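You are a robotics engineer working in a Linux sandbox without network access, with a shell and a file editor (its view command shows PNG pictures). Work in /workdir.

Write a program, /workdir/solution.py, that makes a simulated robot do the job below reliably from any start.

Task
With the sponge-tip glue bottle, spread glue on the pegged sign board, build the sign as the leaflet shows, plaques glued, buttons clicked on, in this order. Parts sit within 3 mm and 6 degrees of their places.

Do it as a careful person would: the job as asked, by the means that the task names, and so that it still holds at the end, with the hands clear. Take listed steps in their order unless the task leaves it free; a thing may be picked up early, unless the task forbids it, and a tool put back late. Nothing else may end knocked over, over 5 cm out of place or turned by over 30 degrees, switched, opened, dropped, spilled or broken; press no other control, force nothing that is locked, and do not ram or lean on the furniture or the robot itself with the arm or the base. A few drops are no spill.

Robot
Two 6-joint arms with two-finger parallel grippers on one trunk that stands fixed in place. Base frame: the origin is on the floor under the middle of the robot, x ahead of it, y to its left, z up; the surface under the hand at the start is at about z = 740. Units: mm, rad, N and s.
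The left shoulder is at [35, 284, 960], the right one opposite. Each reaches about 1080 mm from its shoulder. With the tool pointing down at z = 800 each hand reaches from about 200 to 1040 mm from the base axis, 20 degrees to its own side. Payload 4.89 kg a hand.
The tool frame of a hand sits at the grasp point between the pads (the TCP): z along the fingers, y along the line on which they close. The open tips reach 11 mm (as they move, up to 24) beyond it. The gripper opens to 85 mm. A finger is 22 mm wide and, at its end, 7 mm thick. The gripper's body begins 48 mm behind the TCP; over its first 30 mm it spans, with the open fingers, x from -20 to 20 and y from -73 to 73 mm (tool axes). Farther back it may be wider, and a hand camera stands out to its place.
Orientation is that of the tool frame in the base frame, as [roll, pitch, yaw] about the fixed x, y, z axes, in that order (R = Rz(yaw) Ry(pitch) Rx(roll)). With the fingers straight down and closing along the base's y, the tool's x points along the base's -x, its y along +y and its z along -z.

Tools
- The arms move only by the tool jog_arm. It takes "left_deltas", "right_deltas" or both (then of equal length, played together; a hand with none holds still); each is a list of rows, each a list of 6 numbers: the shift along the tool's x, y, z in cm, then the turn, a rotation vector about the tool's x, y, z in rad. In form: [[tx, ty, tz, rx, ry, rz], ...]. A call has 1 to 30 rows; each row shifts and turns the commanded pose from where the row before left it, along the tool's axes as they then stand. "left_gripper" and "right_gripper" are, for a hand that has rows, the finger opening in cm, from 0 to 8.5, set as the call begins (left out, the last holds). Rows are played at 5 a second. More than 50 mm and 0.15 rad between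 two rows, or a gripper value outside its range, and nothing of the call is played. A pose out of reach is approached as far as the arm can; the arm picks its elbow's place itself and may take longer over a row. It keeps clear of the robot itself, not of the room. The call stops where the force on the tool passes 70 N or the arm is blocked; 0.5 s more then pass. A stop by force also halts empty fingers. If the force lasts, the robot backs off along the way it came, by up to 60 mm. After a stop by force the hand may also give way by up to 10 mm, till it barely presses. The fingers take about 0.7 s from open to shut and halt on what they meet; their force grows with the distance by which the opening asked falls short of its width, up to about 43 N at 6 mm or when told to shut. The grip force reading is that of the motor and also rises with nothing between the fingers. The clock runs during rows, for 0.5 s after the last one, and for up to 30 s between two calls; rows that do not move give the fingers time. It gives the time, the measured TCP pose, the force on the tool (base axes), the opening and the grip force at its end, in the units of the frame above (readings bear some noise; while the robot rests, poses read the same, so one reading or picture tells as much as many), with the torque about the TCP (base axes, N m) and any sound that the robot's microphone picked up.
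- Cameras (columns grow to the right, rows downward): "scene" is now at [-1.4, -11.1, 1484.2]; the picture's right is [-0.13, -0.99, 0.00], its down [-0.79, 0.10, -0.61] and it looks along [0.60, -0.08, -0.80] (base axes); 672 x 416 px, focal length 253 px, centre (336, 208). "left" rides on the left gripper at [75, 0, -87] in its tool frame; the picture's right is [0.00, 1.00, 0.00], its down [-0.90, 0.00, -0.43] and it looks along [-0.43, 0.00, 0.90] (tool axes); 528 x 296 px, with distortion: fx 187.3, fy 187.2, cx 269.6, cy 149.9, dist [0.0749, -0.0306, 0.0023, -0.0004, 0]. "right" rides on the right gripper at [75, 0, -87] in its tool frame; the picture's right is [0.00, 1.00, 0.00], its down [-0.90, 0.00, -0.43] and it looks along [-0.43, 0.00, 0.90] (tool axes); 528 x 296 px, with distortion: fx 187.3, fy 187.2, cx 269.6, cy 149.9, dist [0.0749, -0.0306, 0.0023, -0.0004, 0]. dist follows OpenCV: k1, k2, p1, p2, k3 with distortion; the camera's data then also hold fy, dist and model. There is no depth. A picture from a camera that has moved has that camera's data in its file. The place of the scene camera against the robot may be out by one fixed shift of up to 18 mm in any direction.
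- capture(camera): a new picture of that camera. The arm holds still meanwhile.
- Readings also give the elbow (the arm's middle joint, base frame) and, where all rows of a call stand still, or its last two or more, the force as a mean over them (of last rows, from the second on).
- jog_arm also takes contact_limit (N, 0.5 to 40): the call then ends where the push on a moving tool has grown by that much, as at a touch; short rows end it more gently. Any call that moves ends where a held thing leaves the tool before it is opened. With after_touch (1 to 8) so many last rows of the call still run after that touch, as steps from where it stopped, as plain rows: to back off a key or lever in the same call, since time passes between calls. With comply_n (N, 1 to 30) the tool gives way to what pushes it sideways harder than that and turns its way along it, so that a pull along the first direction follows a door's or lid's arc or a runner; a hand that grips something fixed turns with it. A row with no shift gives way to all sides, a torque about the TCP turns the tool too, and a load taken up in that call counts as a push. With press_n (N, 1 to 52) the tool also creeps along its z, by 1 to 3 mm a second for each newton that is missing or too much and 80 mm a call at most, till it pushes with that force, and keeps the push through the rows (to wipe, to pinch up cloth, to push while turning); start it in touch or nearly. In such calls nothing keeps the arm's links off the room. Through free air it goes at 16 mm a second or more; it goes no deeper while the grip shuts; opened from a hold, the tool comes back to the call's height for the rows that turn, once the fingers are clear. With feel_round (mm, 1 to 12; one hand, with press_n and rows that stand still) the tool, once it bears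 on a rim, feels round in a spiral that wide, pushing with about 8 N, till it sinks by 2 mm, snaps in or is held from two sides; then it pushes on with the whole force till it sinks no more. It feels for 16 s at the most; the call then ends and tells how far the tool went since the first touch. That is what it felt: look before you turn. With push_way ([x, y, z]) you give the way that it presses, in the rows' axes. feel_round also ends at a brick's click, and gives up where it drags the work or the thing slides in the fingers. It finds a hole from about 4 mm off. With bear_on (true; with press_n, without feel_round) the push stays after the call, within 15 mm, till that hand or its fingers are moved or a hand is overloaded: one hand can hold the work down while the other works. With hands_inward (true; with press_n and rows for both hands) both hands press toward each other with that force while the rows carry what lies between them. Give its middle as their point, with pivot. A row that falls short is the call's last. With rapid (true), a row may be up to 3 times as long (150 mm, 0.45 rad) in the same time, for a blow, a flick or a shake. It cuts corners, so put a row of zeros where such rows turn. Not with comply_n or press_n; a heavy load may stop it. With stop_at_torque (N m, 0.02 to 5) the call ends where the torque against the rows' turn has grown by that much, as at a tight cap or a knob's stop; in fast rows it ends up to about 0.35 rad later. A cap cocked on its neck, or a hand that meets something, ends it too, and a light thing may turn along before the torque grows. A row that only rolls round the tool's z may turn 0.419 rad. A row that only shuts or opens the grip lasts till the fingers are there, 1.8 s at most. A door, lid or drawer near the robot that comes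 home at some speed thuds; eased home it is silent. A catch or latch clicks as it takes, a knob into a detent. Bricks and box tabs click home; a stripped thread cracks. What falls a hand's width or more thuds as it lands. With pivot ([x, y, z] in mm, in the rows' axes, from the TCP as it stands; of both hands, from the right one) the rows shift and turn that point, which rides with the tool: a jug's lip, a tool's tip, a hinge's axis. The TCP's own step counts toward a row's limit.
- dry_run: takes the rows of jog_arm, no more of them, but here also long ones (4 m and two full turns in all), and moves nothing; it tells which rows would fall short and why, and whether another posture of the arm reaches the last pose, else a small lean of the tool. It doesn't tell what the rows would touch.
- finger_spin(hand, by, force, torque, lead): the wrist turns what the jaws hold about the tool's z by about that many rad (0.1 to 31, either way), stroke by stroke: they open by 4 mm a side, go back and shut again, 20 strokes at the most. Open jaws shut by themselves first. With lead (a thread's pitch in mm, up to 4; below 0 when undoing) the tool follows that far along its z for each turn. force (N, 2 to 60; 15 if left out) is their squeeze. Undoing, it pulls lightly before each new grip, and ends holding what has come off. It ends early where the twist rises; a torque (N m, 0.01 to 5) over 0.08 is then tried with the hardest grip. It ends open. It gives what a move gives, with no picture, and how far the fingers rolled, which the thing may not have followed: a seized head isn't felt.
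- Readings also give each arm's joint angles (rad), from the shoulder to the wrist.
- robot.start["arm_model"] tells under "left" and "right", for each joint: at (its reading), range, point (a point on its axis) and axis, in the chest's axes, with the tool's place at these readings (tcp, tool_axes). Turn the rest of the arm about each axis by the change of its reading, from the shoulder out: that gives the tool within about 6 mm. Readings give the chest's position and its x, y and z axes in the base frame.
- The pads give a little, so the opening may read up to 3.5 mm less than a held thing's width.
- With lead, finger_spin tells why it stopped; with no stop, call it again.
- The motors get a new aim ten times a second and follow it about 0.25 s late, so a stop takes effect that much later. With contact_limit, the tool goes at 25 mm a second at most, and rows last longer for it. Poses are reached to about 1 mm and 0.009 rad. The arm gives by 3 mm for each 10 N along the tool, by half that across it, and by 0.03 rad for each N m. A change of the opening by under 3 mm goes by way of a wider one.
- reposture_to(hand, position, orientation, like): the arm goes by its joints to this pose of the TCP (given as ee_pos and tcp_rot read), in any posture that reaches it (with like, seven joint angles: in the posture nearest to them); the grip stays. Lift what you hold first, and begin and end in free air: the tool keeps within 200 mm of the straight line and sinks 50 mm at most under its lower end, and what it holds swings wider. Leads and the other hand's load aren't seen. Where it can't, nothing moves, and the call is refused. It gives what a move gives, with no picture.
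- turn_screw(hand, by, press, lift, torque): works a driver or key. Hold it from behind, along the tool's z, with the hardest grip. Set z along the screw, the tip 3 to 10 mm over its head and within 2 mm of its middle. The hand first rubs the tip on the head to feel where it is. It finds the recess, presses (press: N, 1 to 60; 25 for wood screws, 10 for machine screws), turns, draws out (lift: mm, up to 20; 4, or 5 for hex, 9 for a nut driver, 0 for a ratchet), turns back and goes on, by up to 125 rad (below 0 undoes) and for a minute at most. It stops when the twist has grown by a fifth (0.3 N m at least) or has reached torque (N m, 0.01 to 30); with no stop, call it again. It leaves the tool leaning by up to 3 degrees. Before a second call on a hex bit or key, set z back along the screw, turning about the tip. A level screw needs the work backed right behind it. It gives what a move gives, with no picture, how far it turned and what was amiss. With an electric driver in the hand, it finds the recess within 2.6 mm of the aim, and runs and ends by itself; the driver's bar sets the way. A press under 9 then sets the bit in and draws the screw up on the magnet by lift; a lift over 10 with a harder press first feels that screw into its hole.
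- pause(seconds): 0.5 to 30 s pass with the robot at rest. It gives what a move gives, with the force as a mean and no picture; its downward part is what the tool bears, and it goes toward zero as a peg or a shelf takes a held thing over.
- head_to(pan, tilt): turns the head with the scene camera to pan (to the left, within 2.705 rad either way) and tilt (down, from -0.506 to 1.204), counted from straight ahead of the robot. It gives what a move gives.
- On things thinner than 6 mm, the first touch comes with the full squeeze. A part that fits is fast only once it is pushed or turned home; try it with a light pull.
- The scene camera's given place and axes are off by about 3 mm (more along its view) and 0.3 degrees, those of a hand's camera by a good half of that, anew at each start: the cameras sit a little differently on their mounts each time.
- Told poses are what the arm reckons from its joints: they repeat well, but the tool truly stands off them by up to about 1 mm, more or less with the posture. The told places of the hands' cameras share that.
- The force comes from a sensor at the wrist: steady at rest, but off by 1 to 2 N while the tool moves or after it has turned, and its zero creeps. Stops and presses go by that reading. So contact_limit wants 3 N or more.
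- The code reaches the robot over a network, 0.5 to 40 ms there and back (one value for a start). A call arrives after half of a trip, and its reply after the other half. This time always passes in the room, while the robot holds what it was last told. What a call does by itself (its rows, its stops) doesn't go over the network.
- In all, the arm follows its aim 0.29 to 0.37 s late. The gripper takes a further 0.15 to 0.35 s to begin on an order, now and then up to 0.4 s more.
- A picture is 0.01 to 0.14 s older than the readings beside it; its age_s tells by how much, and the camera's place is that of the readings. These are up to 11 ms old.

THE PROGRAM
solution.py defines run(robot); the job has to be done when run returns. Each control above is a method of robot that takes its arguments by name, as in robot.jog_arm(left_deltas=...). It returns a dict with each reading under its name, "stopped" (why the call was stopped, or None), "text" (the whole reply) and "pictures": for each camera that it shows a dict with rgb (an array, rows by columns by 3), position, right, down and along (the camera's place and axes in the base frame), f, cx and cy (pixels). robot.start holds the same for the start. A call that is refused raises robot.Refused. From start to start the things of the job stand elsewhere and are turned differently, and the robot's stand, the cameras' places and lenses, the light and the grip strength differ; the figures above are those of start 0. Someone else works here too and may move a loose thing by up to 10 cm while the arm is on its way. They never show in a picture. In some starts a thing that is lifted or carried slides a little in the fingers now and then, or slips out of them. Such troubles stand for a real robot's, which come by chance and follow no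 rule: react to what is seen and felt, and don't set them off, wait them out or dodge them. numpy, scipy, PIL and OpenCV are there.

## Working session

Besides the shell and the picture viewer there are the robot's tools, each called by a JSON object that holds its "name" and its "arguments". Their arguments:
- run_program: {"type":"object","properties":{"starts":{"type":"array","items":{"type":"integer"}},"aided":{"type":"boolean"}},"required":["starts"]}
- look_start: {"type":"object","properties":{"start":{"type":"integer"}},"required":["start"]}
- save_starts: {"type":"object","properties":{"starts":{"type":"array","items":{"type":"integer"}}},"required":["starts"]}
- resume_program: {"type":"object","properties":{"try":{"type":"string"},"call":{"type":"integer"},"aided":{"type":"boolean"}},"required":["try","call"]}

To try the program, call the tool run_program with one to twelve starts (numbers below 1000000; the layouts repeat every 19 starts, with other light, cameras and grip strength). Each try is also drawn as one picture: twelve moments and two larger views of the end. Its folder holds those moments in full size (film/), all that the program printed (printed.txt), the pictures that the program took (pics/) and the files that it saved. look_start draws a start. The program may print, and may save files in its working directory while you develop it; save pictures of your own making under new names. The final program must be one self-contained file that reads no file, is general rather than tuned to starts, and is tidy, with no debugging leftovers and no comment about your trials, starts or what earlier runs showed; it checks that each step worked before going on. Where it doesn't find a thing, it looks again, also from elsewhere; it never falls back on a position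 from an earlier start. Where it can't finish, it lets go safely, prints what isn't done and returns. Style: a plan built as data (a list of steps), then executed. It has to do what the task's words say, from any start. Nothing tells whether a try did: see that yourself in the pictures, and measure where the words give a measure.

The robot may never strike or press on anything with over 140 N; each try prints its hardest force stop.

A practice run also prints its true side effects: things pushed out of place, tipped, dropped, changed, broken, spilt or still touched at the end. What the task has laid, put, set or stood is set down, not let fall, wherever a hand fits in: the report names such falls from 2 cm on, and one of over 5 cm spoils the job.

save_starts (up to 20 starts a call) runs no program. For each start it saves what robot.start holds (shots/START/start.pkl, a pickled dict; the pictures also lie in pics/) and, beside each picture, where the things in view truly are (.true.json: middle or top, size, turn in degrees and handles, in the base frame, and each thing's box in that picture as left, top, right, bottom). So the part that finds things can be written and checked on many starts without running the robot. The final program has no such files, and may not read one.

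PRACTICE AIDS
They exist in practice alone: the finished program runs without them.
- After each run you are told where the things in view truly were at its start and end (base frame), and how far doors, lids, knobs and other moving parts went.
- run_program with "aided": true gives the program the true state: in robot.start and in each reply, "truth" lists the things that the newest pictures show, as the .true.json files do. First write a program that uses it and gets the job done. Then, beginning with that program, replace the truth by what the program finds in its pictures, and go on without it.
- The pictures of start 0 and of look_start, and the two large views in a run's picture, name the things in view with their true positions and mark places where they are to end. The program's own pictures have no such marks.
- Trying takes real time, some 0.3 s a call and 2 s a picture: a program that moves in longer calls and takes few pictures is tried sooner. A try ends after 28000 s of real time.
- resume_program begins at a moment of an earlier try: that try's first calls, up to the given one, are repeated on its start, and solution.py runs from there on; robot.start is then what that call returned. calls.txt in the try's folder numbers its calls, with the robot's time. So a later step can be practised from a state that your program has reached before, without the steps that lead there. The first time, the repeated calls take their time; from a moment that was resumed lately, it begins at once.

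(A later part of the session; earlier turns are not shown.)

```bash
cd /workdir && cat src/40_kinds.py src/50_search.py
```

```text
# ---------------------------------------------------------------------------------------------
# The things of the kit. A part's frame is at its middle, with the board's axes once it is on.
# The board's frame is in the middle of its face: x to the sign's right, y to its top.
# ---------------------------------------------------------------------------------------------

BOARD_HEIGHT = 13.7
ROWS = (94.0, 0.0, -94.0)
ROW_PEGS = (-42.25, -11.75, 11.75, 42.25)
PEGS = ([(x, y, 2.5, 19.7) for x in ROW_PEGS for y in ROWS]     # x, y, radius, height
        + [(0, y, 2.5, 9.7) for y in (47, -47)]
        + [(x, y, 3.0, 20.0) for x in (40, -40) for y in (147, -147)]
        + [(x, y, 3.0, 28.0) for x in (72, -72) for y in (143, -143)])


@dataclass(eq=False)
class Kind:
    name: str
    cue: str
    shape: Shape
    count: int = 1
    folds: int = 2          # in how many turns about z it looks the same; 0 if it is round
    grips: tuple = ()       # ways to pinch it: (x, y, turn of the pads' line from y, width)
    depths: tuple = ()      # how far below its top the fingertips may go, the best first
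    attitudes: list = None  # ways in which it may lie, over the ground at the origin
    probes: list = None     # (point, cue, weight) to seek it by, if not by its outline
    pale: float = 0.0       # how far clear edges make up for a colour that hardly shows
    faint: float = 0.0      # how far a whole outline in its colour makes up for weak edges
    detail: float = 7.0     # how far off a guess may be before its edges get mixed up
    lookalikes: object = None   # gives, for a pose, others in which it looks much the same
    mouths: tuple = ()          # poses of the openings of its holes, z pointing out
    cloud: np.ndarray = None    # points that stand for it as an obstacle

    def __post_init__(self):
        points = self.shape.edges["at"]
        self.half = np.abs(points).max(0)
        if self.cloud is None:
            self.cloud = points[np.unique(np.rint(points / 3.5), axis=0, return_index=True)[1]]
        if self.attitudes is None:
            steps = int(norm(self.half[:2]) * 2 * PI / self.folds / 4) + 2 if self.folds else 1
            self.attitudes = [shift(z=-points[:, 2].min()) @ turn(z=angle) for angle in
                              np.arange(steps) * 2 * PI / max(self.folds, 1) / steps]

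    def turns(self):
        """The turns that leave it looking the same."""
        folds = self.folds or 12
        return [turn(z=2 * PI * i / folds) for i in range(folds)]


def holes(places, radius):
    return [rounded_box(2 * radius, 2 * radius, radius, place, 5) for place in places]


def board_shape():
    pegs = [lathe([(0, 0), (radius, 0), (radius, height - 1.9), (radius - 0.87, height), (0, height)],
                  sharp=(3,), facets=16, spacing=3).placed(shift(x, y))
            for x, y, radius, height in PEGS]
    plank = prism(rounded_box(159.4, 309.6), BOARD_HEIGHT, spacing=4).untinted()
    return join(pegs + [plank.placed(shift(z=-BOARD_HEIGHT / 2))])


def plaque_shape():
    """A drilled plate with the borders of the gingham checks on its paper side."""
    shape = prism(rounded_box(116, 58), 8, holes([(x, 0) for x in ROW_PEGS], 2.9)).untinted()
    lines = np.r_[-57, -45.5 + 12.5 * np.arange(9)], np.r_[-28, -21 + 12.5 * np.arange(4), 28]
    for axis, across in enumerate(np.eye(3)[:2]):
        along, others = np.eye(3)[1 - axis], lines[1 - axis]
        for i, line in enumerate(lines[axis][1:-1]):
            for start, end in zip(others + 1.5, others[1:] - 1.5):
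                at, length = spaced(start * along, end * along, 3)
                shape += Shape(edge_samples(at + line * across + 4 * UP, along, UP, UP, length,
                                            across if i % 2 else -across, painted=True))
    return shape


def snowflake_shape():
    side = np.array([(8.44, 2.16), (11.96, 4.61), (15.0, 1.1)])
    arm = np.vstack([side * (1, -1), side[::-1], (5.28, 3.05)])
    outline = np.vstack([arm @ turn(z=i * PI / 3)[:2, :2].T for i in range(6)])
    return prism(outline, 10, holes([(0, 0)], 2.7), spacing=1.5)


def letter_kind(letter, colour, count):
    drilled = holes([(-15.25, 0), (15.25, 0)], 2.75)
    if letter == "H":
        half = np.array([(21.9, -23.9), (21.9, 23.9), (8.5, 23.9), (8.5, 5.5), (-8.5, 5.5), (-8.5, 23.9)])
        shape, grips = prism(np.vstack([half, -half]), 12, drilled), [(12, 0, 0, 48)]
    else:
        shape = prism(rounded_box(43.8, 47.8, 17), 12, [rounded_box(17, 25, 7.2)] + drilled)
        grips = [(0, 0, 0, 48)]
    return Kind(f"{colour} {letter}", colour, shape, count, grips=(*grips, (0, 0, PI / 2, 44)),
                depths=(8, 5.5), lookalikes=lambda pose: [pose @ shift(x) for x in (30.5, -30.5)])


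def rail_kind(name, length, hole, yaw, grips):
    """Its long edges say little about where it lies, so they count for less than ends and holes."""
    shape = prism(rounded_box(length, 16), 20, holes([(-hole, 0), (hole, 0)], 3.25), spacing=2.5)
    shape.edges["length"][np.abs(shape.edges["along"][:, 0]) > 0.999] *= 60 / length
    along = turn(z=yaw)[:3, 0]

    def lookalikes(pose):
        on_side = max((pose @ turn(*(roll * along)) for roll in (PI / 2, -PI / 2)), key=lambda lie: lie[2, 2])
        return [on_side] + [pose @ shift(*(by * along)) for by in (12, -12, 26, -26)]

    return Kind(name, "walnut", shape.placed(turn(z=yaw)), 2, depths=(12, 6),
                grips=tuple((*(at * along[:2]), yaw, 16) for at in grips),
                mouths=tuple(shift(*(at * along)) @ turn(flip) @ shift(z=10)
                             for at in (hole, -hole) for flip in (0, PI)), lookalikes=lookalikes)


def tipped(height, tilt, ways):
    """Attitudes tipped over by an angle in so many directions."""
    return [shift(z=height) @ turn(z=2 * PI * i / ways) @ turn(y=tilt) for i in range(ways)]


def ring(radius, z, cue, weight):
    return [((radius * np.cos(angle), radius * np.sin(angle), z), cue, weight)
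            for angle in np.arange(10) * PI / 5]


def bottle_kind():
    """The bottle's z runs from the sponge to its other end."""
    profile = [(0, -49), (9.7, -49), (9.7, -45.8), (12, -45.5), (12, -38), (16.6, -27.3),
               (16.6, 24), (16.6, 35), (16.6, 46), (13.3, 49), (0, 49)]
    probes = ring(16, 29.5, "label", 0.1) + ring(12, -42, "label", 0.05)
    probes += [((0, 0, z), cue, weight) for z in (-20, 45, 49)
               for cue, weight in (("white", 0.04), ("label", -0.3))]
    attitudes = tipped(49, 0, 1)
    for tilt in (0.6, 0.9, 1.2, PI / 2):
        attitudes += tipped(49 * np.cos(tilt) + 16.6 * np.sin(tilt) ** 4, tilt, 24)
    return Kind("glue bottle", "label", lathe(profile, bands=[(-45.5, -38), (24, 35)], spacing=3),
                folds=0, attitudes=attitudes, probes=probes, pale=0.8)


def leaflet_kind():
    """A sheet on a sloping stand, with the two dark pictures of the finished sign."""
    slope = turn(PI / 3)
    shape = prism(rounded_box(420, 297), 1, spacing=8).placed(shift(y=156, z=-0.6)).untinted()
    for picture in ([(82.5, 17.5), (118, 17.5), (118, 85.6), (82.5, 85.6)],
                    [(-136, 32.5), (-94.4, 19), (-65.6, 83), (-106, 94)]):
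        for start, end in zip(picture, np.roll(picture, -1, 0)):
            (at, length), along = spaced([*start, 0], [*end, 0], 3), unit([*(end - start), 0])
            shape += Shape(edge_samples(at, along, UP, UP, length, np.cross(along, UP), painted=True))
    face = apply(slope, list(itertools.product(range(-212, 213, 8), range(4, 310, 8), [1])))
    return Kind("leaflet", "ink", shape.placed(slope), folds=1, cloud=face, detail=12,
                attitudes=[turn(z=angle - PI / 2) for angle in np.arange(-0.4, 0.4, 0.03)])


def mat_kind(length, width):
    """The face of one of the two mats that most of the kit lies on."""
    face = itertools.product(*(np.linspace(-size / 2, size / 2, size // 3) for size in (length, width)), [0])
    return Kind("mat", "mat", prism(rounded_box(length, width), 0.2, spacing=6), detail=12,
                cloud=np.array(list(face)), attitudes=[turn(z=angle) for angle in (-0.06, 0, 0.06)])


LEAFLET = leaflet_kind()
MATS = mat_kind(290, 290), mat_kind(330, 270)     # on the left and on the right
BOARD = Kind("board", "dowel", board_shape())
PLAQUE = Kind("plaque", "checks", plaque_shape(), 3, depths=(6, 4.5), detail=5,
              grips=tuple((x, 0, 0, 58) for x in (15, 0, 30)), attitudes=tipped(4, 0, 72),
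              lookalikes=lambda pose: [pose @ shift(-3.5, -4.5) @ turn(z=PI)] + [
                  pose @ shift(x, y) for x, y in ((25, 0), (-25, 0), (0, 25), (0, -25))])
SNOWFLAKE = Kind("snowflake", "gold", snowflake_shape(), 2, folds=6, depths=(7.5, 5),
                 grips=((0, 0, PI / 2, 30),), detail=3, attitudes=tipped(5, 0, 1),
                 probes=ring(6, 2, "gold", 0.02) + ring(11, 2, "gold", 0.1) + ring(20, 2, "gold", -0.1),
                 lookalikes=lambda pose: [pose @ turn(z=step * PI / 12) for step in (-1, 1, 2)])
RED_H, GREEN_H = letter_kind("H", "red", 2), letter_kind("H", "green", 1)
RED_O, GREEN_O = letter_kind("O", "red", 2), letter_kind("O", "green", 1)
SHORT_RAIL = rail_kind("short rail", 126, 40, 0, (0, 22, 45))
LONG_RAIL = rail_kind("long rail", 310, 143, PI / 2, (52, 40, 0, 85))
RAILS = SHORT_RAIL, LONG_RAIL
BUTTON = Kind("button", "gold",
              lathe([(0, -7), (8, -7), (8, 2.7), (6.9, 5.2), (3.8, 7), (0, 7)], facets=32, spacing=1.6),
              4, folds=0, grips=tuple((x, 0, 0, 16) for x in (0, 5.5, -5.5)), depths=(11.5, 9),
              mouths=(turn(PI) @ shift(z=7),), faint=0.15,
              lookalikes=lambda pose: [shift(*place_of(pose)) @ attitude for attitude in
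                                       tipped(0, 0, 1) + tipped(-2, PI, 1) + tipped(0, PI / 2, 12)])
BOTTLE = bottle_kind()
CUP = Kind("bottle stand", "teal",
           lathe([(18, -16), (20.5, -16), (20.5, 16), (18, 16), (18, -15.9)],
                 sharp=(2, 3), facets=36, spacing=4), folds=0)
LOOSE_KINDS = (PLAQUE, RED_H, RED_O, GREEN_H, GREEN_O, CUP, LONG_RAIL, SHORT_RAIL, BOTTLE,
               SNOWFLAKE, BUTTON)


@dataclass(eq=False)
class Thing:
    kind: Kind
    pose: np.ndarray
    score: float = 1.0

    def cloud(self):
        return apply(self.pose, self.kind.cloud)

    def overlaps(self, other):
        """Whether a good share of either one lies within the other's bounds, not just on top of it."""
        if gap(self.pose, other.pose) > norm(self.kind.half) + norm(other.kind.half):
            return False
        limit = 0.12 if self.kind in RAILS and other.kind in RAILS else 0.45
        return any((np.abs(apply(inv(a.pose) @ b.pose, b.kind.cloud * (0.8, 0.8, 0.2)))
                    < a.kind.half + (0.5, 0.5, 2.5)).all(1).mean() > limit
                   for a, b in ((self, other), (other, self)))


# ---------------------------------------------------------------------------------------------
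# Finding things
# ---------------------------------------------------------------------------------------------

SURE = 0.55     # the belief in a fit from which no better one is sought


def relief(points, floor=TABLE_Z):
    """A map of the points' heights, to be indexed with cells."""
    heights = np.full((450, 450), floor, np.float32)
    np.maximum.at(heights, cells(points), points[:, 2])
    return heights


def cells(points):
    indices = np.clip((points[..., :2] + (0, 900)) // 4, 0, 449).astype(int)
    return indices[..., 0], indices[..., 1]


class Chart:
    """The views merged into maps of the table as seen from straight above."""
    CELL = 2.0
    BORDER = 90     # cells

    def __init__(self, views, low, high):
        self.views = views
        self.grid = np.stack(np.meshgrid(*(np.arange(a, b, self.CELL, dtype=np.float32)
                                           for a, b in zip(low, high)), indexing="ij"), -1)
        self.blank([])

    def blank(self, things):
        """Leaves these things, and no others, out of the maps."""
        self.masks, self.layers = [view.clear.copy() for view in self.views], {}
        for thing, (view, mask) in itertools.product(things, zip(self.views, self.masks)):
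            view.cover(thing.cloud(), mask)

    def layer(self, cue, z):
        """A colour cue as it looks if what shows it lies at that height."""
        if (cue, z) not in self.layers:
            size = self.grid.shape[1::-1]
            coarse = cv2.resize(self.grid, (size[0] // 3, size[1] // 3))
            points = np.dstack([coarse, np.full(coarse.shape[:2], z)])
            total, weights = np.float32(0), np.float32(0.003)
            power = 1 if cue == "label" else 6      # the label doesn't show from straight above
            for view, mask in zip(self.views, self.masks):
                nearness = (300 / norm(place_of(view.camera) - points, axis=2)) ** power
                pixels = cv2.resize(np.float32(view.project(points)), size)
                weight = sample(mask, pixels) * cv2.resize(np.float32(nearness), size)
                total, weights = total + weight * sample(view.cue(cue), pixels), weights + weight
            self.layers[cue, z] = np.pad(total / weights, self.BORDER, "edge")
        return self.layers[cue, z]

    def seeds(self, kind, ground, count, taken=()):
        """The poses in which a kind of thing matches the maps best, for each way of lying.

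        Poses that overlap one of the taken things, as that list then stands, don't count.
        """
        rows, columns = self.grid.shape[:2]
        points, cues, weights = zip(*(kind.probes or outline_probes(kind)))
        for _, attitudes in itertools.groupby(kind.attitudes, lambda pose: pose[2, 3]):
            attitudes = list(attitudes)
            scores = np.zeros((len(attitudes), rows, columns), np.float32)
            for score, attitude in zip(scores, attitudes):
                spots = np.rint(apply(attitude, points) / (self.CELL, self.CELL, 6)).astype(int)
                for (row, column, z), cue, weight in zip(spots, cues, weights):
                    layer = self.layer(cue, ground + 6 * z)[row + self.BORDER:, column + self.BORDER:]
                    score += np.float32(weight) * layer[:rows, :columns]
            best = scores.max(0)
            peaks = np.argwhere((best >= cv2.dilate(best, np.ones((7, 7)))) & (best > 0.03))
            poses = (shift(*self.grid[row, column], ground) @ attitudes[scores[:, row, column].argmax()]
                     for row, column in sorted(peaks, key=lambda peak: -best[tuple(peak)]))
            yield from itertools.islice(
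                (pose for pose in poses if not any(map(Thing(kind, pose).overlaps, taken))), count)


def outline_probes(kind, most=80):
    """Pairs of points on both sides of the colour's borders, as many facing each way."""
    edges = kind.shape.seen_from(1e5 * UP)[0]
    edges = edges[edges["tinted"] & (edges["at"][:, 2] > 0)]
    outs = unit(edges["out"] * (1, 1, 0))
    shares = np.cumsum(edges["length"] / ((outs @ outs.T) ** 2 @ edges["length"]))
    chosen = np.searchsorted(shares, shares[-1] * (np.arange(most) + 0.5) / most)
    return [(edges["at"][i] + side * min(2.5, 0.7 * kind.detail) * outs[i], kind.cue, -side / most)
            for side in (1, -1) for i in chosen]


def showing(views, kind, pose, least=0.2):
    """The nearest views in which a good part of a thing would show."""
    def share(view):
        return sample(view.clear, view.project(apply(pose, kind.cloud))[None]).mean()
    views = sorted(views, key=lambda view: norm(place_of(view.camera) - place_of(pose)))
    return [view for view in views if share(view) > least][:3]


def identify(views, kind, pose, behind=(), lean=0.06, lift=5.0, alone=False):
    """Fits a kind of thing from a rough pose, first by its colour and then by all its edges.

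    Unless the pose is to be tried alone, the kind's lookalike poses are tried too.
    """
    views = showing(views, kind, pose)
    if not views:
        return Fit(pose, 0.0, 0.0)
    reach = kind.detail * views[0].focal[0] / norm(place_of(views[0].camera) - place_of(pose))
    reaches = np.maximum(reach * np.array([1, 0.8, 0.7, 0.5, 0.3]), 1.5)

    def refined(seed):
        twist = 0.2 if kind.folds or np.sin(tilt_of(seed)) > 0.3 else 1e-3
        spread = np.array([8, 8, lift, lean, lean, twist])
        rough = fit(views, kind.shape, seed, spread / (1, 1, 2, 5, 5, 1), reaches[:2], kind.cue, behind)
        rough = fit(views, kind.shape, seed, spread, reaches[2:], kind.cue, behind, rough.pose)
        fine = fit(views, kind.shape, seed, spread, (2, 1.5, 1.2), None, behind, rough.pose)
        if kind.pale:
            fine = max(fine, fit(views, kind.shape, seed, spread, (4, 3, 2, 1.5, 1.2), None, behind),
                       key=lambda found: found.score)
        best = fine.pose if fine.score > 0.55 * rough.score else rough.pose
        return Fit(best if kind.folds else levelled(best), fine.score + kind.faint * rough.score ** 2,
                   fine.seen, fine.miss + rough.miss, min(rough.score + kind.pale * fine.score ** 2, 1))

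    def worth(found):
        return found.belief - found.miss / 2 + hole_evidence(views, kind, found.pose) / 3

    best = refined(pose)
    for _ in range(3 if kind.lookalikes and not alone and best.belief > 0.2 else 0):
        last, best = best, max([best, *map(refined, kind.lookalikes(pose))], key=worth)
        if gap(best.pose, last.pose) < 4:
            break
        pose = best.pose
    return best


def hole_evidence(views, kind, pose):
    """From -1 to 1: whether the holes that would face the cameras look darker than their rims."""
    spots = [(0, 0, 0)] + [point for point, _, _ in ring(5.5, 0, None, 0)]
    total, weights = 0.0, 0.5
    for view, mouth in itertools.product(views, kind.mouths):
        pixels = view.project(apply(pose @ mouth, spots))[None]
        light = sample(view.image, pixels)[0].mean(1) + 0.005
        facing = unit(apply(inv(pose @ mouth), place_of(view.camera)))[2]
        weight = ramp(facing, 0.3, 0.6) * sample(view.clear, pixels).min()
        total += weight * (2 * ramp(light[0] / np.median(light[1:]), 1.0, 0.8) - 1)
        weights += weight
    return total / weights


def confirm(view, kind, pose, behind=()):
    """How well a view bears out, by edges and colour, that a thing has a pose."""
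    edges, colour = (fit([view], kind.shape, pose, (0.5, 0.5, 0.3, 1e-3, 1e-3, 0.01), (2, 1.2), cue, behind)
                     for cue in (None, kind.cue if kind is not BOTTLE else None))
    return replace(edges, score=edges.score + kind.faint * colour.score ** 2, colour=colour.score)


def shows(view, kind, pose, behind=()):
    """Whether a view shows a thing at a pose, and not rather beside it."""
    there, best = confirm(view, kind, pose, behind), identify([view], kind, pose, behind)
    rival = best.belief - (0.25 if kind in RAILS else 0.12) if gap(best.pose, pose) > 3 else 0
    return there.belief > max(rival, 0.33)


def discover(chart, kind, count, known, grounds, guesses=()):
    """Up to count things of a kind that the chart's views show beside the known things.

    It tries one height of the ground after the other, and at last things that lie aslant.
    """
    alike = ("teal", "green") if kind is BOTTLE else (kind.cue, LEAFLET.cue)
    chart.blank([thing for thing in known if thing.kind.cue in alike])
    known = [thing for thing in known if thing.kind is not LEAFLET]
    tall = [(thing.kind.shape, thing.pose) for thing in known if thing.kind in (BOTTLE, CUP)]
    others = [thing for thing in known if thing.kind is not BOARD and {kind, thing.kind} != {BOTTLE, CUP}]
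    support = relief(np.vstack([UP] + [thing.cloud() for thing in known]), TABLE_Z + MAT_THICKNESS)
    support = cv2.dilate(support, np.ones((5, 5)))
    taken, tried = list(others), []

    def best_apart(least):
        kept = []
        for thing in sorted(tried, key=lambda thing: -thing.score):
            if len(kept) < count and thing.score > least and not any(map(thing.overlaps, others + kept)):
                kept.append(thing)
        return kept

    def try_out(seeds, lean, doubt=0.0):
        for seed in seeds:
            if len(best_apart(SURE if doubt else 0.7)) == count:
                break
            found = identify(chart.views, kind, seed, tall, lean)
            thing = Thing(kind, found.pose, found.belief - doubt)
            if (thing.cloud()[:, 2] - support[cells(thing.cloud())]).min() < 12:
                tried.append(thing)
                taken.extend([thing] if found.belief > SURE else [])

    try_out(guesses, 0.06)
    try_out(chart.seeds(kind, grounds[0], 6 + 4 * count, taken), 0.15 if kind is SNOWFLAKE else 0.06)
    for ground in grounds[1:]:
        try_out(chart.seeds(kind, ground, 6, taken), 0.15, doubt=0.03)
    for thing in best_apart(0.1) if kind.grips and kind.folds else ():
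        place, level = shift(*place_of(thing.pose)), turn(z=yaw_of(thing.pose))
        try_out([place @ turn(tilt * np.cos(way), tilt * np.sin(way)) @ level for tilt in (0.45, 1.4)
                 for way in np.arange(7) * 2 * PI / 7 if thing.score < SURE], 0.25, doubt=0.08)
    return best_apart(0.3)


def calibrate(views, shape, pose):
    """Finds how a hand's camera sits on its mount, and where the board is, from several views."""
    spread = (6, 6, 3, 0.002, 0.002, 0.03, 2, 2, 4, 0.004, 0.004, 0.007)
    numbers = np.zeros(12)

    def in_cameras(at):
        return [inv(view.told @ motion(at[6:])) @ nudged(pose, at) for view in views]

    for cue, reaches in (("dowel", (8, 6, 4, 3)), (None, (2, 1.5)), (None, (1.2, 1.2))):
        sightings = [Sighting(view, shape, nudged(pose, numbers), cue) for view in views]
        numbers = adjust(sightings, in_cameras, spread, reaches, numbers)
        for view in views:
            view.mount = motion(numbers[6:])
    return motion(numbers[6:]), nudged(pose, numbers)
```

```bash
cd /workdir && cat src/60_arm.py src/70_table.py
```

```text
# ---------------------------------------------------------------------------------------------
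# The arms
# ---------------------------------------------------------------------------------------------

class Setback(Exception):
    """A step didn't go as meant; it may be tried again after a new look round."""


STILL = [0.0] * 6
MOST_ROWS = 30
EMPTY = 5.0     # fingers that are shut to less than this hold nothing


def wiggle(tool, pivot, radius, swing=0.0, sink=0.0):
    """Tool poses that take a point twice round a circle while swinging to and fro about it."""
    angles = np.arange(16) * PI / 8
    return [shift(radius * np.cos(2 * angle), radius * np.sin(2 * angle), -sink * angle / (2 * PI))
            @ shift(*pivot) @ turn(z=swing * np.sin(angle)) @ shift(*-pivot) @ tool
            for angle in angles] + [shift(z=-sink) @ tool]


class Arm:
    HAND_LENGTH, WRIST_LINK, SIDE_OFFSET, JOINT_RADIUS = 242.0, 100.0, 134.0, 56.0
    DECK_EDGE = (70, 0, -180)   # the front edge of the deck that the arms stand on, from a shoulder

    def __init__(self, robot, hand):
        self.robot, self.hand = robot, hand
        self.side = 1 if hand == "left" else -1
        self.base = np.add(robot.start["chest position"], robot.start["arm_model"][hand]["point"][0])
        self.parking = shift(*(self.base + (420, -55 * self.side, 330))) @ FINGERS_DOWN
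        self.wall = abs(self.base[1]) + 130     # the y beyond which a wall may stand
        self.mount = np.eye(4)      # how the camera truly sits, against its told place
        self.bias = np.zeros(3)     # what is added to the places that the arm tells
        self.held = None            # a Thing, posed in the tool frame
        self.taken_from = None      # the pose in which that lay
        self.clicked = False
        self.read(robot.start)

    def read(self, reply):
        self.pose = shift(*(self.bias + reply[f"{self.hand}_ee_pos"]))
        self.pose[:3, :3] = Rotation.from_euler("xyz", reply[f"{self.hand}_tcp_rot"]).as_matrix()
        self.opening, self.time = reply[f"{self.hand}_width"], reply["t"]
        self.clicked = self.clicked or any(word in str(reply.get("heard")) for word in ("snap", "click"))
        return reply

    def correct(self, by):
        self.bias, self.base, self.pose = self.bias + by, self.base + by, shift(*by) @ self.pose

    def look(self):
        picture = self.robot.capture(camera=self.hand)["pictures"][self.hand]
        picture = dict(picture, position=self.bias + picture["position"])
        return View(picture, self.mount, self.pose, self.opening)

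    def links(self, pose):
        """The middles of the three wrist joints, from the hand back, and the elbow's axis."""
        wrist = place_of(pose) - self.HAND_LENGTH * pose[:3, 2]
        x, y = (wrist - self.base)[:2]
        aside = self.side * self.SIDE_OFFSET
        heading = np.arctan2(y, x) + np.arcsin(aside / max(np.hypot(x, y), 135))
        axis = np.array([-np.sin(heading), np.cos(heading), 0])
        bend = wrist - self.WRIST_LINK * unit(np.cross(pose[:3, 2], axis))
        return np.array([wrist, bend, bend + aside * axis]), axis

    def roll(self, pose):
        """The angle of the last joint."""
        axis = self.links(pose)[1]
        return np.arctan2(axis @ pose[:3, 0], axis @ pose[:3, 1])

    def ease(self, pose, opening=WIDE_OPEN):
        """How far, in about mm, a pose is within reach and keeps off trunk, other arm and wall."""
        wrist, _, forearm = self.links(pose)[0]
        stretch = norm(forearm - self.base)
        across = np.clip((-self.side * wrist[1] - 100) / 2, 0, 60)
        gripper = apply(pose, gripper_cloud(opening)) - self.base
        off_deck = norm(np.maximum(gripper - self.DECK_EDGE, 0)[:, ::2], axis=1).min()
        off_other_shoulder = norm(gripper - (35, -665 * self.side, 0), axis=1).min()
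        return min(800 - stretch, stretch - 170, norm((wrist - self.base)[:2]) - 283,
                   300 * (2.95 - abs(self.roll(pose))), apply(pose, CAMERA_IN_TOOL)[0] - 120,
                   off_deck - 35, off_other_shoulder - 105, wrist[0] - 195 - across,
                   self.wall - self.JOINT_RADIUS - forearm[1])

    def line(self, start, end, step=45.0, turn_step=0.14):
        """Poses after start up to end. The wrist rolls the way that its range allows."""
        roll = self.roll(end) - self.roll(start)
        change = offset(start, end @ turn(z=-roll))
        angle = norm(change[3:] + roll * start[:3, 2])
        count = int(max(norm(change[:3]) / step, 1.05 * angle / turn_step)) + 1
        return [nudged(start, share * change) @ turn(z=share * roll)
                for share in np.arange(1, count + 1) / count]

    def rows(self, poses):
        steps = [inv(a) @ b for a, b in zip([self.pose] + poses, poses)]
        return [[*map(float, place_of(step) / 10), *map(float, rotvec(step))] for step in steps]

    def would_reach(self, poses):
        return "fall short" not in self.robot.dry_run(**{f"{self.hand}_deltas": self.rows(poses)})["text"]

    def play(self, rows, opening=None, **options):
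        """Plays rows; a lost load, or any stop but an awaited touch, is a setback."""
        if opening is not None:
            options[f"{self.hand}_gripper"] = float(np.clip(opening, 0, WIDE_OPEN)) / 10
        for first in range(0, len(rows), MOST_ROWS):
            options[f"{self.hand}_deltas"] = rows[first:first + MOST_ROWS]
            reply = self.read(self.robot.jog_arm(**options))
            stop = reply["stopped"] or ""
            if self.held and self.opening < EMPTY:
                raise Setback(f"the {self.held.kind.name} has left the fingers")
            if stop and "as was asked" not in stop and (self.held or "held" not in stop):
                raise Setback(stop)
            if stop or "out of reach" in reply["text"]:
                break
        return reply

    def follow(self, poses, **options):
        """Goes through the poses. Where the arm falls short, it goes back the way it came."""
        way = [self.pose] + poses
        reply = self.play(self.rows(poses), **options)
        if "out of reach" in reply["text"]:
            nearest = np.argmin([norm(place_of(pose) - place_of(self.pose)) for pose in way])
            self.play(self.rows(way[:max(nearest, 1)][::-1]), rapid=True)
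            raise Setback("a pose is out of reach")
        return reply

    def go(self, goal, step=45.0, **options):
        return self.follow(self.line(self.pose, goal, step), **options)

    def rise(self, by):
        """After a press the arm's aim lies below the tool, so a first move may fall short."""
        goal = shift(z=by) @ self.pose
        for _ in range(3):
            if goal[2, 3] > self.pose[2, 3] + 6:
                self.follow(self.line(self.pose, goal, 20) + [goal])

    def touch_down(self, by, force, step=2.5):
        """Sinks by up to that much; tells whether the tool met something."""
        return bool(self.go(shift(z=-by) @ self.pose, step, contact_limit=force)["stopped"])

    def press(self, force, poses, **options):
        """Goes through the poses while pushing straight down."""
        way = [float(value) for value in -self.pose[2, :3]]
        return self.follow(poses, press_n=force, push_way=way, **options)

    def grip(self, opening):
        self.play([STILL], opening)

    def settle(self, goal, points, tolerance=0.25):
        """Brings the tool to a pose so that the points (tool frame) are within the tolerance.

        The joints stick in small moves, so it comes in from a way off and then corrects.
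        """
        run_up = nudged(goal, (1.5, 1.5, 4, 0, 0, 0.02))
        for attempt in range(9):
            approach = self.line(self.pose, run_up) + [run_up] + self.line(run_up, goal, 1.5)
            self.follow([goal, goal] if attempt % 5 else approach)
            misses = norm((apply(self.pose, points) - apply(goal, points))[:, :2], axis=1)
            if misses.max() < tolerance + 0.04 * attempt:
                break


# ---------------------------------------------------------------------------------------------
# What is on the table, and moving about above it
# ---------------------------------------------------------------------------------------------

GROUNDS = TABLE_Z + 4, TABLE_Z + 20, TABLE_Z + 34      # table or mat, board, top of the sign
# Where the cameras go for a survey, from the board's middle and toward the arm's own side.
OVER_BOARD = {1: [(130, 0), (-20, 40)], -1: [(50, 40), (-110, 0)]}
BESIDE_BOARD = [(-120, 180), (-120, 320), (-40, 320), (40, 430), (70, 280), (150, 260), (200, 350)]


def camera_over(x, y, z, yaw=0.0):
    """The tool pose that has the hand camera at a place, looking nearly straight down."""
    return shift(x, y, z) @ turn(z=yaw) @ turn(y=0.35) @ FINGERS_DOWN @ shift(*-CAMERA_IN_TOOL)


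class Workplace:
    """Knows where things are, and moves one arm at a time clear of them."""

    def __init__(self, robot):
        self.robot = robot
        self.left, self.right = self.arms = Arm(robot, "left"), Arm(robot, "right")
        self.board = None               # the board's pose
        self.sign = BOARD.shape         # the board with what is on it
        self.mounted = []               # Things, posed on the board
        self.loose, self.leaflet = [], None
        self.middle = None              # of the area that the kit lies in
        self.mats = np.zeros((0, 3))
        self.surveys = 0

    def other(self, arm):
        return self.left if arm is self.right else self.right

    def on_board(self):
        return [Thing(part.kind, self.board @ part.pose) for part in self.mounted]

    def things(self, without=None):
        return [thing for thing in [self.leaflet, Thing(BOARD, self.board)] + self.on_board() + self.loose
                if thing is not without]

    def obstacles(self, without=None):
        if self.leaflet is None:
            return np.zeros((0, 3))
        return np.vstack([thing.cloud() for thing in self.things(without)])

    def is_over_board(self, thing):
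        return (np.abs(apply(inv(self.board), thing.cloud()))[:, :2] < BOARD.half[:2] - 2).all(1).any()

    def tall_things(self, without=None):
        return [(thing.kind.shape, thing.pose) for thing in self.loose
                if thing.kind in (BOTTLE, CUP) and thing is not without]

    def stands(self):
        return [thing.pose for thing in self.loose if thing.kind is CUP]

    # Moving

    def safe_heights(self, arm, poses, opening, margin, floor=15):
        """For each pose, the least height of the tool at which it clears everything."""
        heights = cv2.dilate(relief(self.obstacles(), TABLE_Z + floor),
                             cv2.getStructuringElement(cv2.MORPH_ELLIPSE, (9, 9)))
        body = np.vstack([gripper_cloud(opening), gripper_cloud(arm.opening)]
                         + ([arm.held.cloud()] if arm.held else []))
        clouds = [np.vstack([apply(pose, body), *(arm.links(pose)[0][:, None] + CORNERS * (32, 32, 50))])
                  for pose in poses]
        return np.array([pose[2, 3] + (heights[cells(cloud)] - cloud[:, 2]).max() + margin
                         for pose, cloud in zip(poses, clouds)])

    def raised(self, arm, pose, opening=WIDE_OPEN):
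        return at_height(pose, max(pose[2, 3], *self.safe_heights(arm, [pose], opening, 13)))

    def route(self, arm, goal, opening):
        """A way up, across and down to the goal, if any. A load goes low, round tall things if it can."""
        step, turn_step = (45, 0.25) if arm.held else (66, 0.33)
        margin = 12 + (min(arm.held.kind.half.max() / 5, 12) if arm.held else 0)
        line = [arm.pose] + arm.line(arm.pose, goal, step / 3, turn_step / 3)
        aside = np.cross(unit(place_of(goal) - place_of(arm.pose)), UP)
        shares = np.linspace(0, 1, len(line))
        slope = 0.7 * np.maximum(np.abs(shares - shares[:, None]) * len(line) * step / 3 - step, 0)
        floor = 15 if arm.held or gap(arm.pose, goal) < 30 else 100
        routes = []
        for detour in (0, 60, -60, 130, -130, 200, -200):
            poses = [shift(*(detour * np.sin(PI * share) * aside)) @ pose
                     for share, pose in zip(shares, line)]
            if detour and (abs(detour) > gap(arm.pose, goal) or not self.covers(poses[len(line) // 2])):
                continue
            heights = (self.safe_heights(arm, poses, opening, margin, floor) - slope).max(1)
            poses = [at_height(pose, max(pose[2, 3], z)) for pose, z in zip(poses, heights)]
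            if min(arm.ease(pose, opening) for pose in poses) >= min(arm.ease(arm.pose, opening), 0) - 5:
                over_stand = any(gap(pose, stand) < 55 for pose in poses for stand in self.stands())
                risk = heights.max() + 18 * over_stand if arm.held else 0
                routes.append((risk + 0.1 * abs(detour), poses))
        if not routes:
            return None
        poses = min(routes, key=lambda route: route[0])[1]
        across = poses[:1]
        for pose in poses[1:]:
            change = offset(across[-1], pose)
            if max(norm(change[:3]) / step, norm(change[3:]) / turn_step) > 0.75 or pose is poses[-1]:
                across.append(pose)
        up = arm.line(arm.pose, poses[0]) + poses[:1] if poses[0][2, 3] > arm.pose[2, 3] + 2 else []
        down = poses[-1:] + arm.line(poses[-1], goal) if poses[-1][2, 3] > goal[2, 3] + 2 else []
        return up + across[1:] + down + [goal]

    def covers(self, pose):
        """Whether a pose is over the area that the kit lies in."""
        return self.middle is None or (np.abs(pose[:2, 3] - self.middle) < (175, 520)).all()

    def move(self, arm, goal, opening=None):
        poses = self.route(arm, goal, arm.opening if opening is None else opening)
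        if poses is None:
            raise Setback("no way there for the arm")
        arm.follow(poses, opening=opening, rapid=True)

    def park(self, arm):
        if norm(place_of(arm.pose) - place_of(arm.parking)) > 25:
            self.move(arm, arm.parking)

    def travel(self, arm, goal, opening=None):
        """Takes a tool to a pose, once the other arm is out of the way."""
        self.park(self.other(arm))
        self.move(arm, goal, opening)

    def reaches(self, arm, poses, opening=WIDE_OPEN):
        """Whether an arm can travel to the poses. Close to its limits, the robot is asked."""
        if min(arm.ease(pose, opening) for pose in poses) > 60:
            return True
        self.park(self.other(arm))
        way = self.route(arm, poses[0], opening)
        return way is not None and arm.would_reach(way[::len(way) // 25 + 1] + poses)

    def look_from(self, arm, poses):
        """Takes a view at each pose, or at the nearest one that the arm reaches with ease."""
        views = []
        for pose in (self.raised(arm, pose) for pose in poses):
            inward = unit(((520, 180 * arm.side, 0) - place_of(pose)) * (1, 1, 0))
            nearby = (self.raised(arm, shift(*(by * inward)) @ pose) for by in range(0, 151, 25))
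            pose = next((pose for pose in nearby if arm.ease(pose) > 10 and self.reaches(arm, [pose])), None)
            if pose is not None:
                self.travel(arm, pose, WIDE_OPEN)
                views.append(arm.look())
        return views

    # Looking

    def seek(self, kind, places, low, high):
        """Looks from above all that may stand on the table, until the thing is found."""
        views = []
        for x, y, yaw in places:
            arm = self.left if y > 70 else self.right
            views += self.look_from(arm, [camera_over(x, y, TABLE_Z + 400, -arm.side * yaw)])
            found = discover(Chart(views, low, high), kind, 1, [], [TABLE_Z]) if len(views) > 1 else []
            if found and found[0].score > 0.47:
                return found[0]
        raise Setback(f"the {kind.name} isn't in sight")

    def find_board_and_leaflet(self):
        """The sign's top is the end of the board that points away from the robot."""
        places = [(450, -80, 0), (650, 0, 0), (800, 100, 1.5), (500, 150, 1.5), (500, -200, 1.5)]
        pose = self.seek(BOARD, places, (200, -350), (950, 350)).pose
        x, y = self.middle = pose[:2, 3]
        self.left.wall = y + HALF_TABLE
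        self.board = (shift(x, y, TABLE_Z + BOARD_HEIGHT)
                      @ turn(z=wrap(yaw_of(pose) + PI / 2, PI) - PI / 2))
        places = [(x + 220, y - 170, 1.4), (x + 220, 60, 1.4), (x + 150, y, 0), (x + 200, 150, 1.4)]
        self.leaflet = self.seek(LEAFLET, places, (x + 150, y - 400), (x + 420, y + 400))

    def calibrate(self, arm):
        """Calibrates an arm and its camera on the board, so that both arms agree. Returns the views."""
        views = self.look_from(arm, [
            self.board @ shift(y=y, z=125) @ turn(z=yaw) @ turn(y=pitch) @ FINGERS_DOWN
            for y, yaw, pitch in ((90, 0, 0.4), (-110, 0, -0.2), (-20, PI / 2, 0.2),
                                  (-110, PI, 0.4), (90, PI, -0.2))])
        rough = identify(views, BOARD, self.board, lean=0.002)
        arm.mount, pose = calibrate(views, BOARD.shape, rough.pose)
        if len(views) < 4 or identify(views, BOARD, pose, lean=0.002).score < 0.5:
            raise Setback("the board isn't where it was seen")
        error = np.clip(offset(pose, self.board)[:3], -6, 6)
        arm.correct(error)
        self.move_board(shift(*error) @ pose)
        for view in views:
            view.told = shift(*error) @ view.told
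        return views

    def side_views(self, arm, offsets):
        """Views of one side of the kit's area; each survey takes them from other places."""
        dx, dy, yaw = ((0, 0, 0), (45, 70, 0.5), (-35, -60, -0.5))[self.surveys % 3]
        return self.look_from(arm, [
            camera_over(*(self.middle + (x + dx, arm.side * (y + dy))), TABLE_Z + 260, -arm.side * yaw)
            for x, y in offsets])

    def look_round(self, calibrating=False):
        """Surveys the table, and again from elsewhere while something is unaccounted for."""
        for attempt in range(2):
            self.survey(calibrating and not attempt)
            if len(self.loose + self.mounted) == sum(kind.count for kind in LOOSE_KINDS):
                break

    def survey(self, calibrating):
        views = []
        for arm in sorted(self.arms, key=lambda arm: arm.pose[2, 3]):
            views += self.calibrate(arm) if calibrating else self.side_views(arm, OVER_BOARD[arm.side])
            views += self.side_views(arm, BESIDE_BOARD)
        self.surveys += 1
        self.take_stock(Chart(views, self.middle - (260, 600), self.middle + (340, 600)), calibrating)

    def take_stock(self, chart, board_known):
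        """Finds all the things anew."""
        if not board_known:
            self.find_sign(chart)
        self.find_mats(chart)
        earlier, self.loose = self.loose, []
        for kind in LOOSE_KINDS:
            wanted = kind.count - sum(part.kind is kind for part in self.mounted)
            guesses = [thing.pose for thing in earlier if thing.kind is kind]
            if wanted:
                self.loose += discover(chart, kind, wanted, self.things(), GROUNDS, guesses)

    def find_mats(self, chart):
        self.mats = np.zeros((0, 3))
        for kind, side in zip(MATS, (1, -1)):
            seeds = chart.seeds(kind, TABLE_Z + MAT_THICKNESS, 12)
            for pose in [pose for pose in seeds if side * (pose[1, 3] - self.middle[1]) > 0][:1]:
                pose = fit(chart.views, kind.shape, pose, (8, 8, 0.01, 1e-4, 1e-4, 0.05), (6, 4, 2), "mat").pose
                self.mats = np.vstack([self.mats, apply(pose, kind.cloud)])

    def fit_sign(self, views, pose, reaches=(4, 3, 2, 1.5, 1.2)):
        found = fit(views, self.sign, pose, (3, 3, 0.3, 0.001, 0.001, 0.02), reaches[:-2],
                    behind=self.tall_things())
        return fit(views, self.sign, pose, (3, 3, 0.3, 0.001, 0.001, 0.02), reaches[-2:],
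                   behind=self.tall_things(), start=found.pose)

    def find_sign(self, chart):
        """Finds the board again, by its pegs or by the parts on it."""
        def best_of(poses):
            return max((self.fit_sign(showing(chart.views, BOARD, pose), pose) for pose in poses),
                       key=lambda found: found.belief)
        guesses = [self.board, *chart.seeds(BOARD, TABLE_Z, 3)]
        for kind in {part.kind for part in self.mounted} - {SNOWFLAKE, BUTTON}:
            guesses += [seed @ inv(part.pose) for seed in chart.seeds(kind, TABLE_Z + 16, kind.count)
                        for part in self.mounted if part.kind is kind for seed in (seed, seed @ turn(z=PI))]
        guesses += [pose @ turn(z=PI) for pose in guesses[1:4]]
        found = best_of(at_height(pose, self.board[2, 3]) for pose in guesses
                        if abs(wrap(yaw_of(pose) - yaw_of(self.board))) < PI / 2)
        if found.score < 0.35:
            raise Setback("the board isn't in sight")
        self.move_board(found.pose)

    def move_board(self, pose):
        self.board = shift(*pose[:2, 3], self.board[2, 3]) @ turn(z=yaw_of(pose))
```

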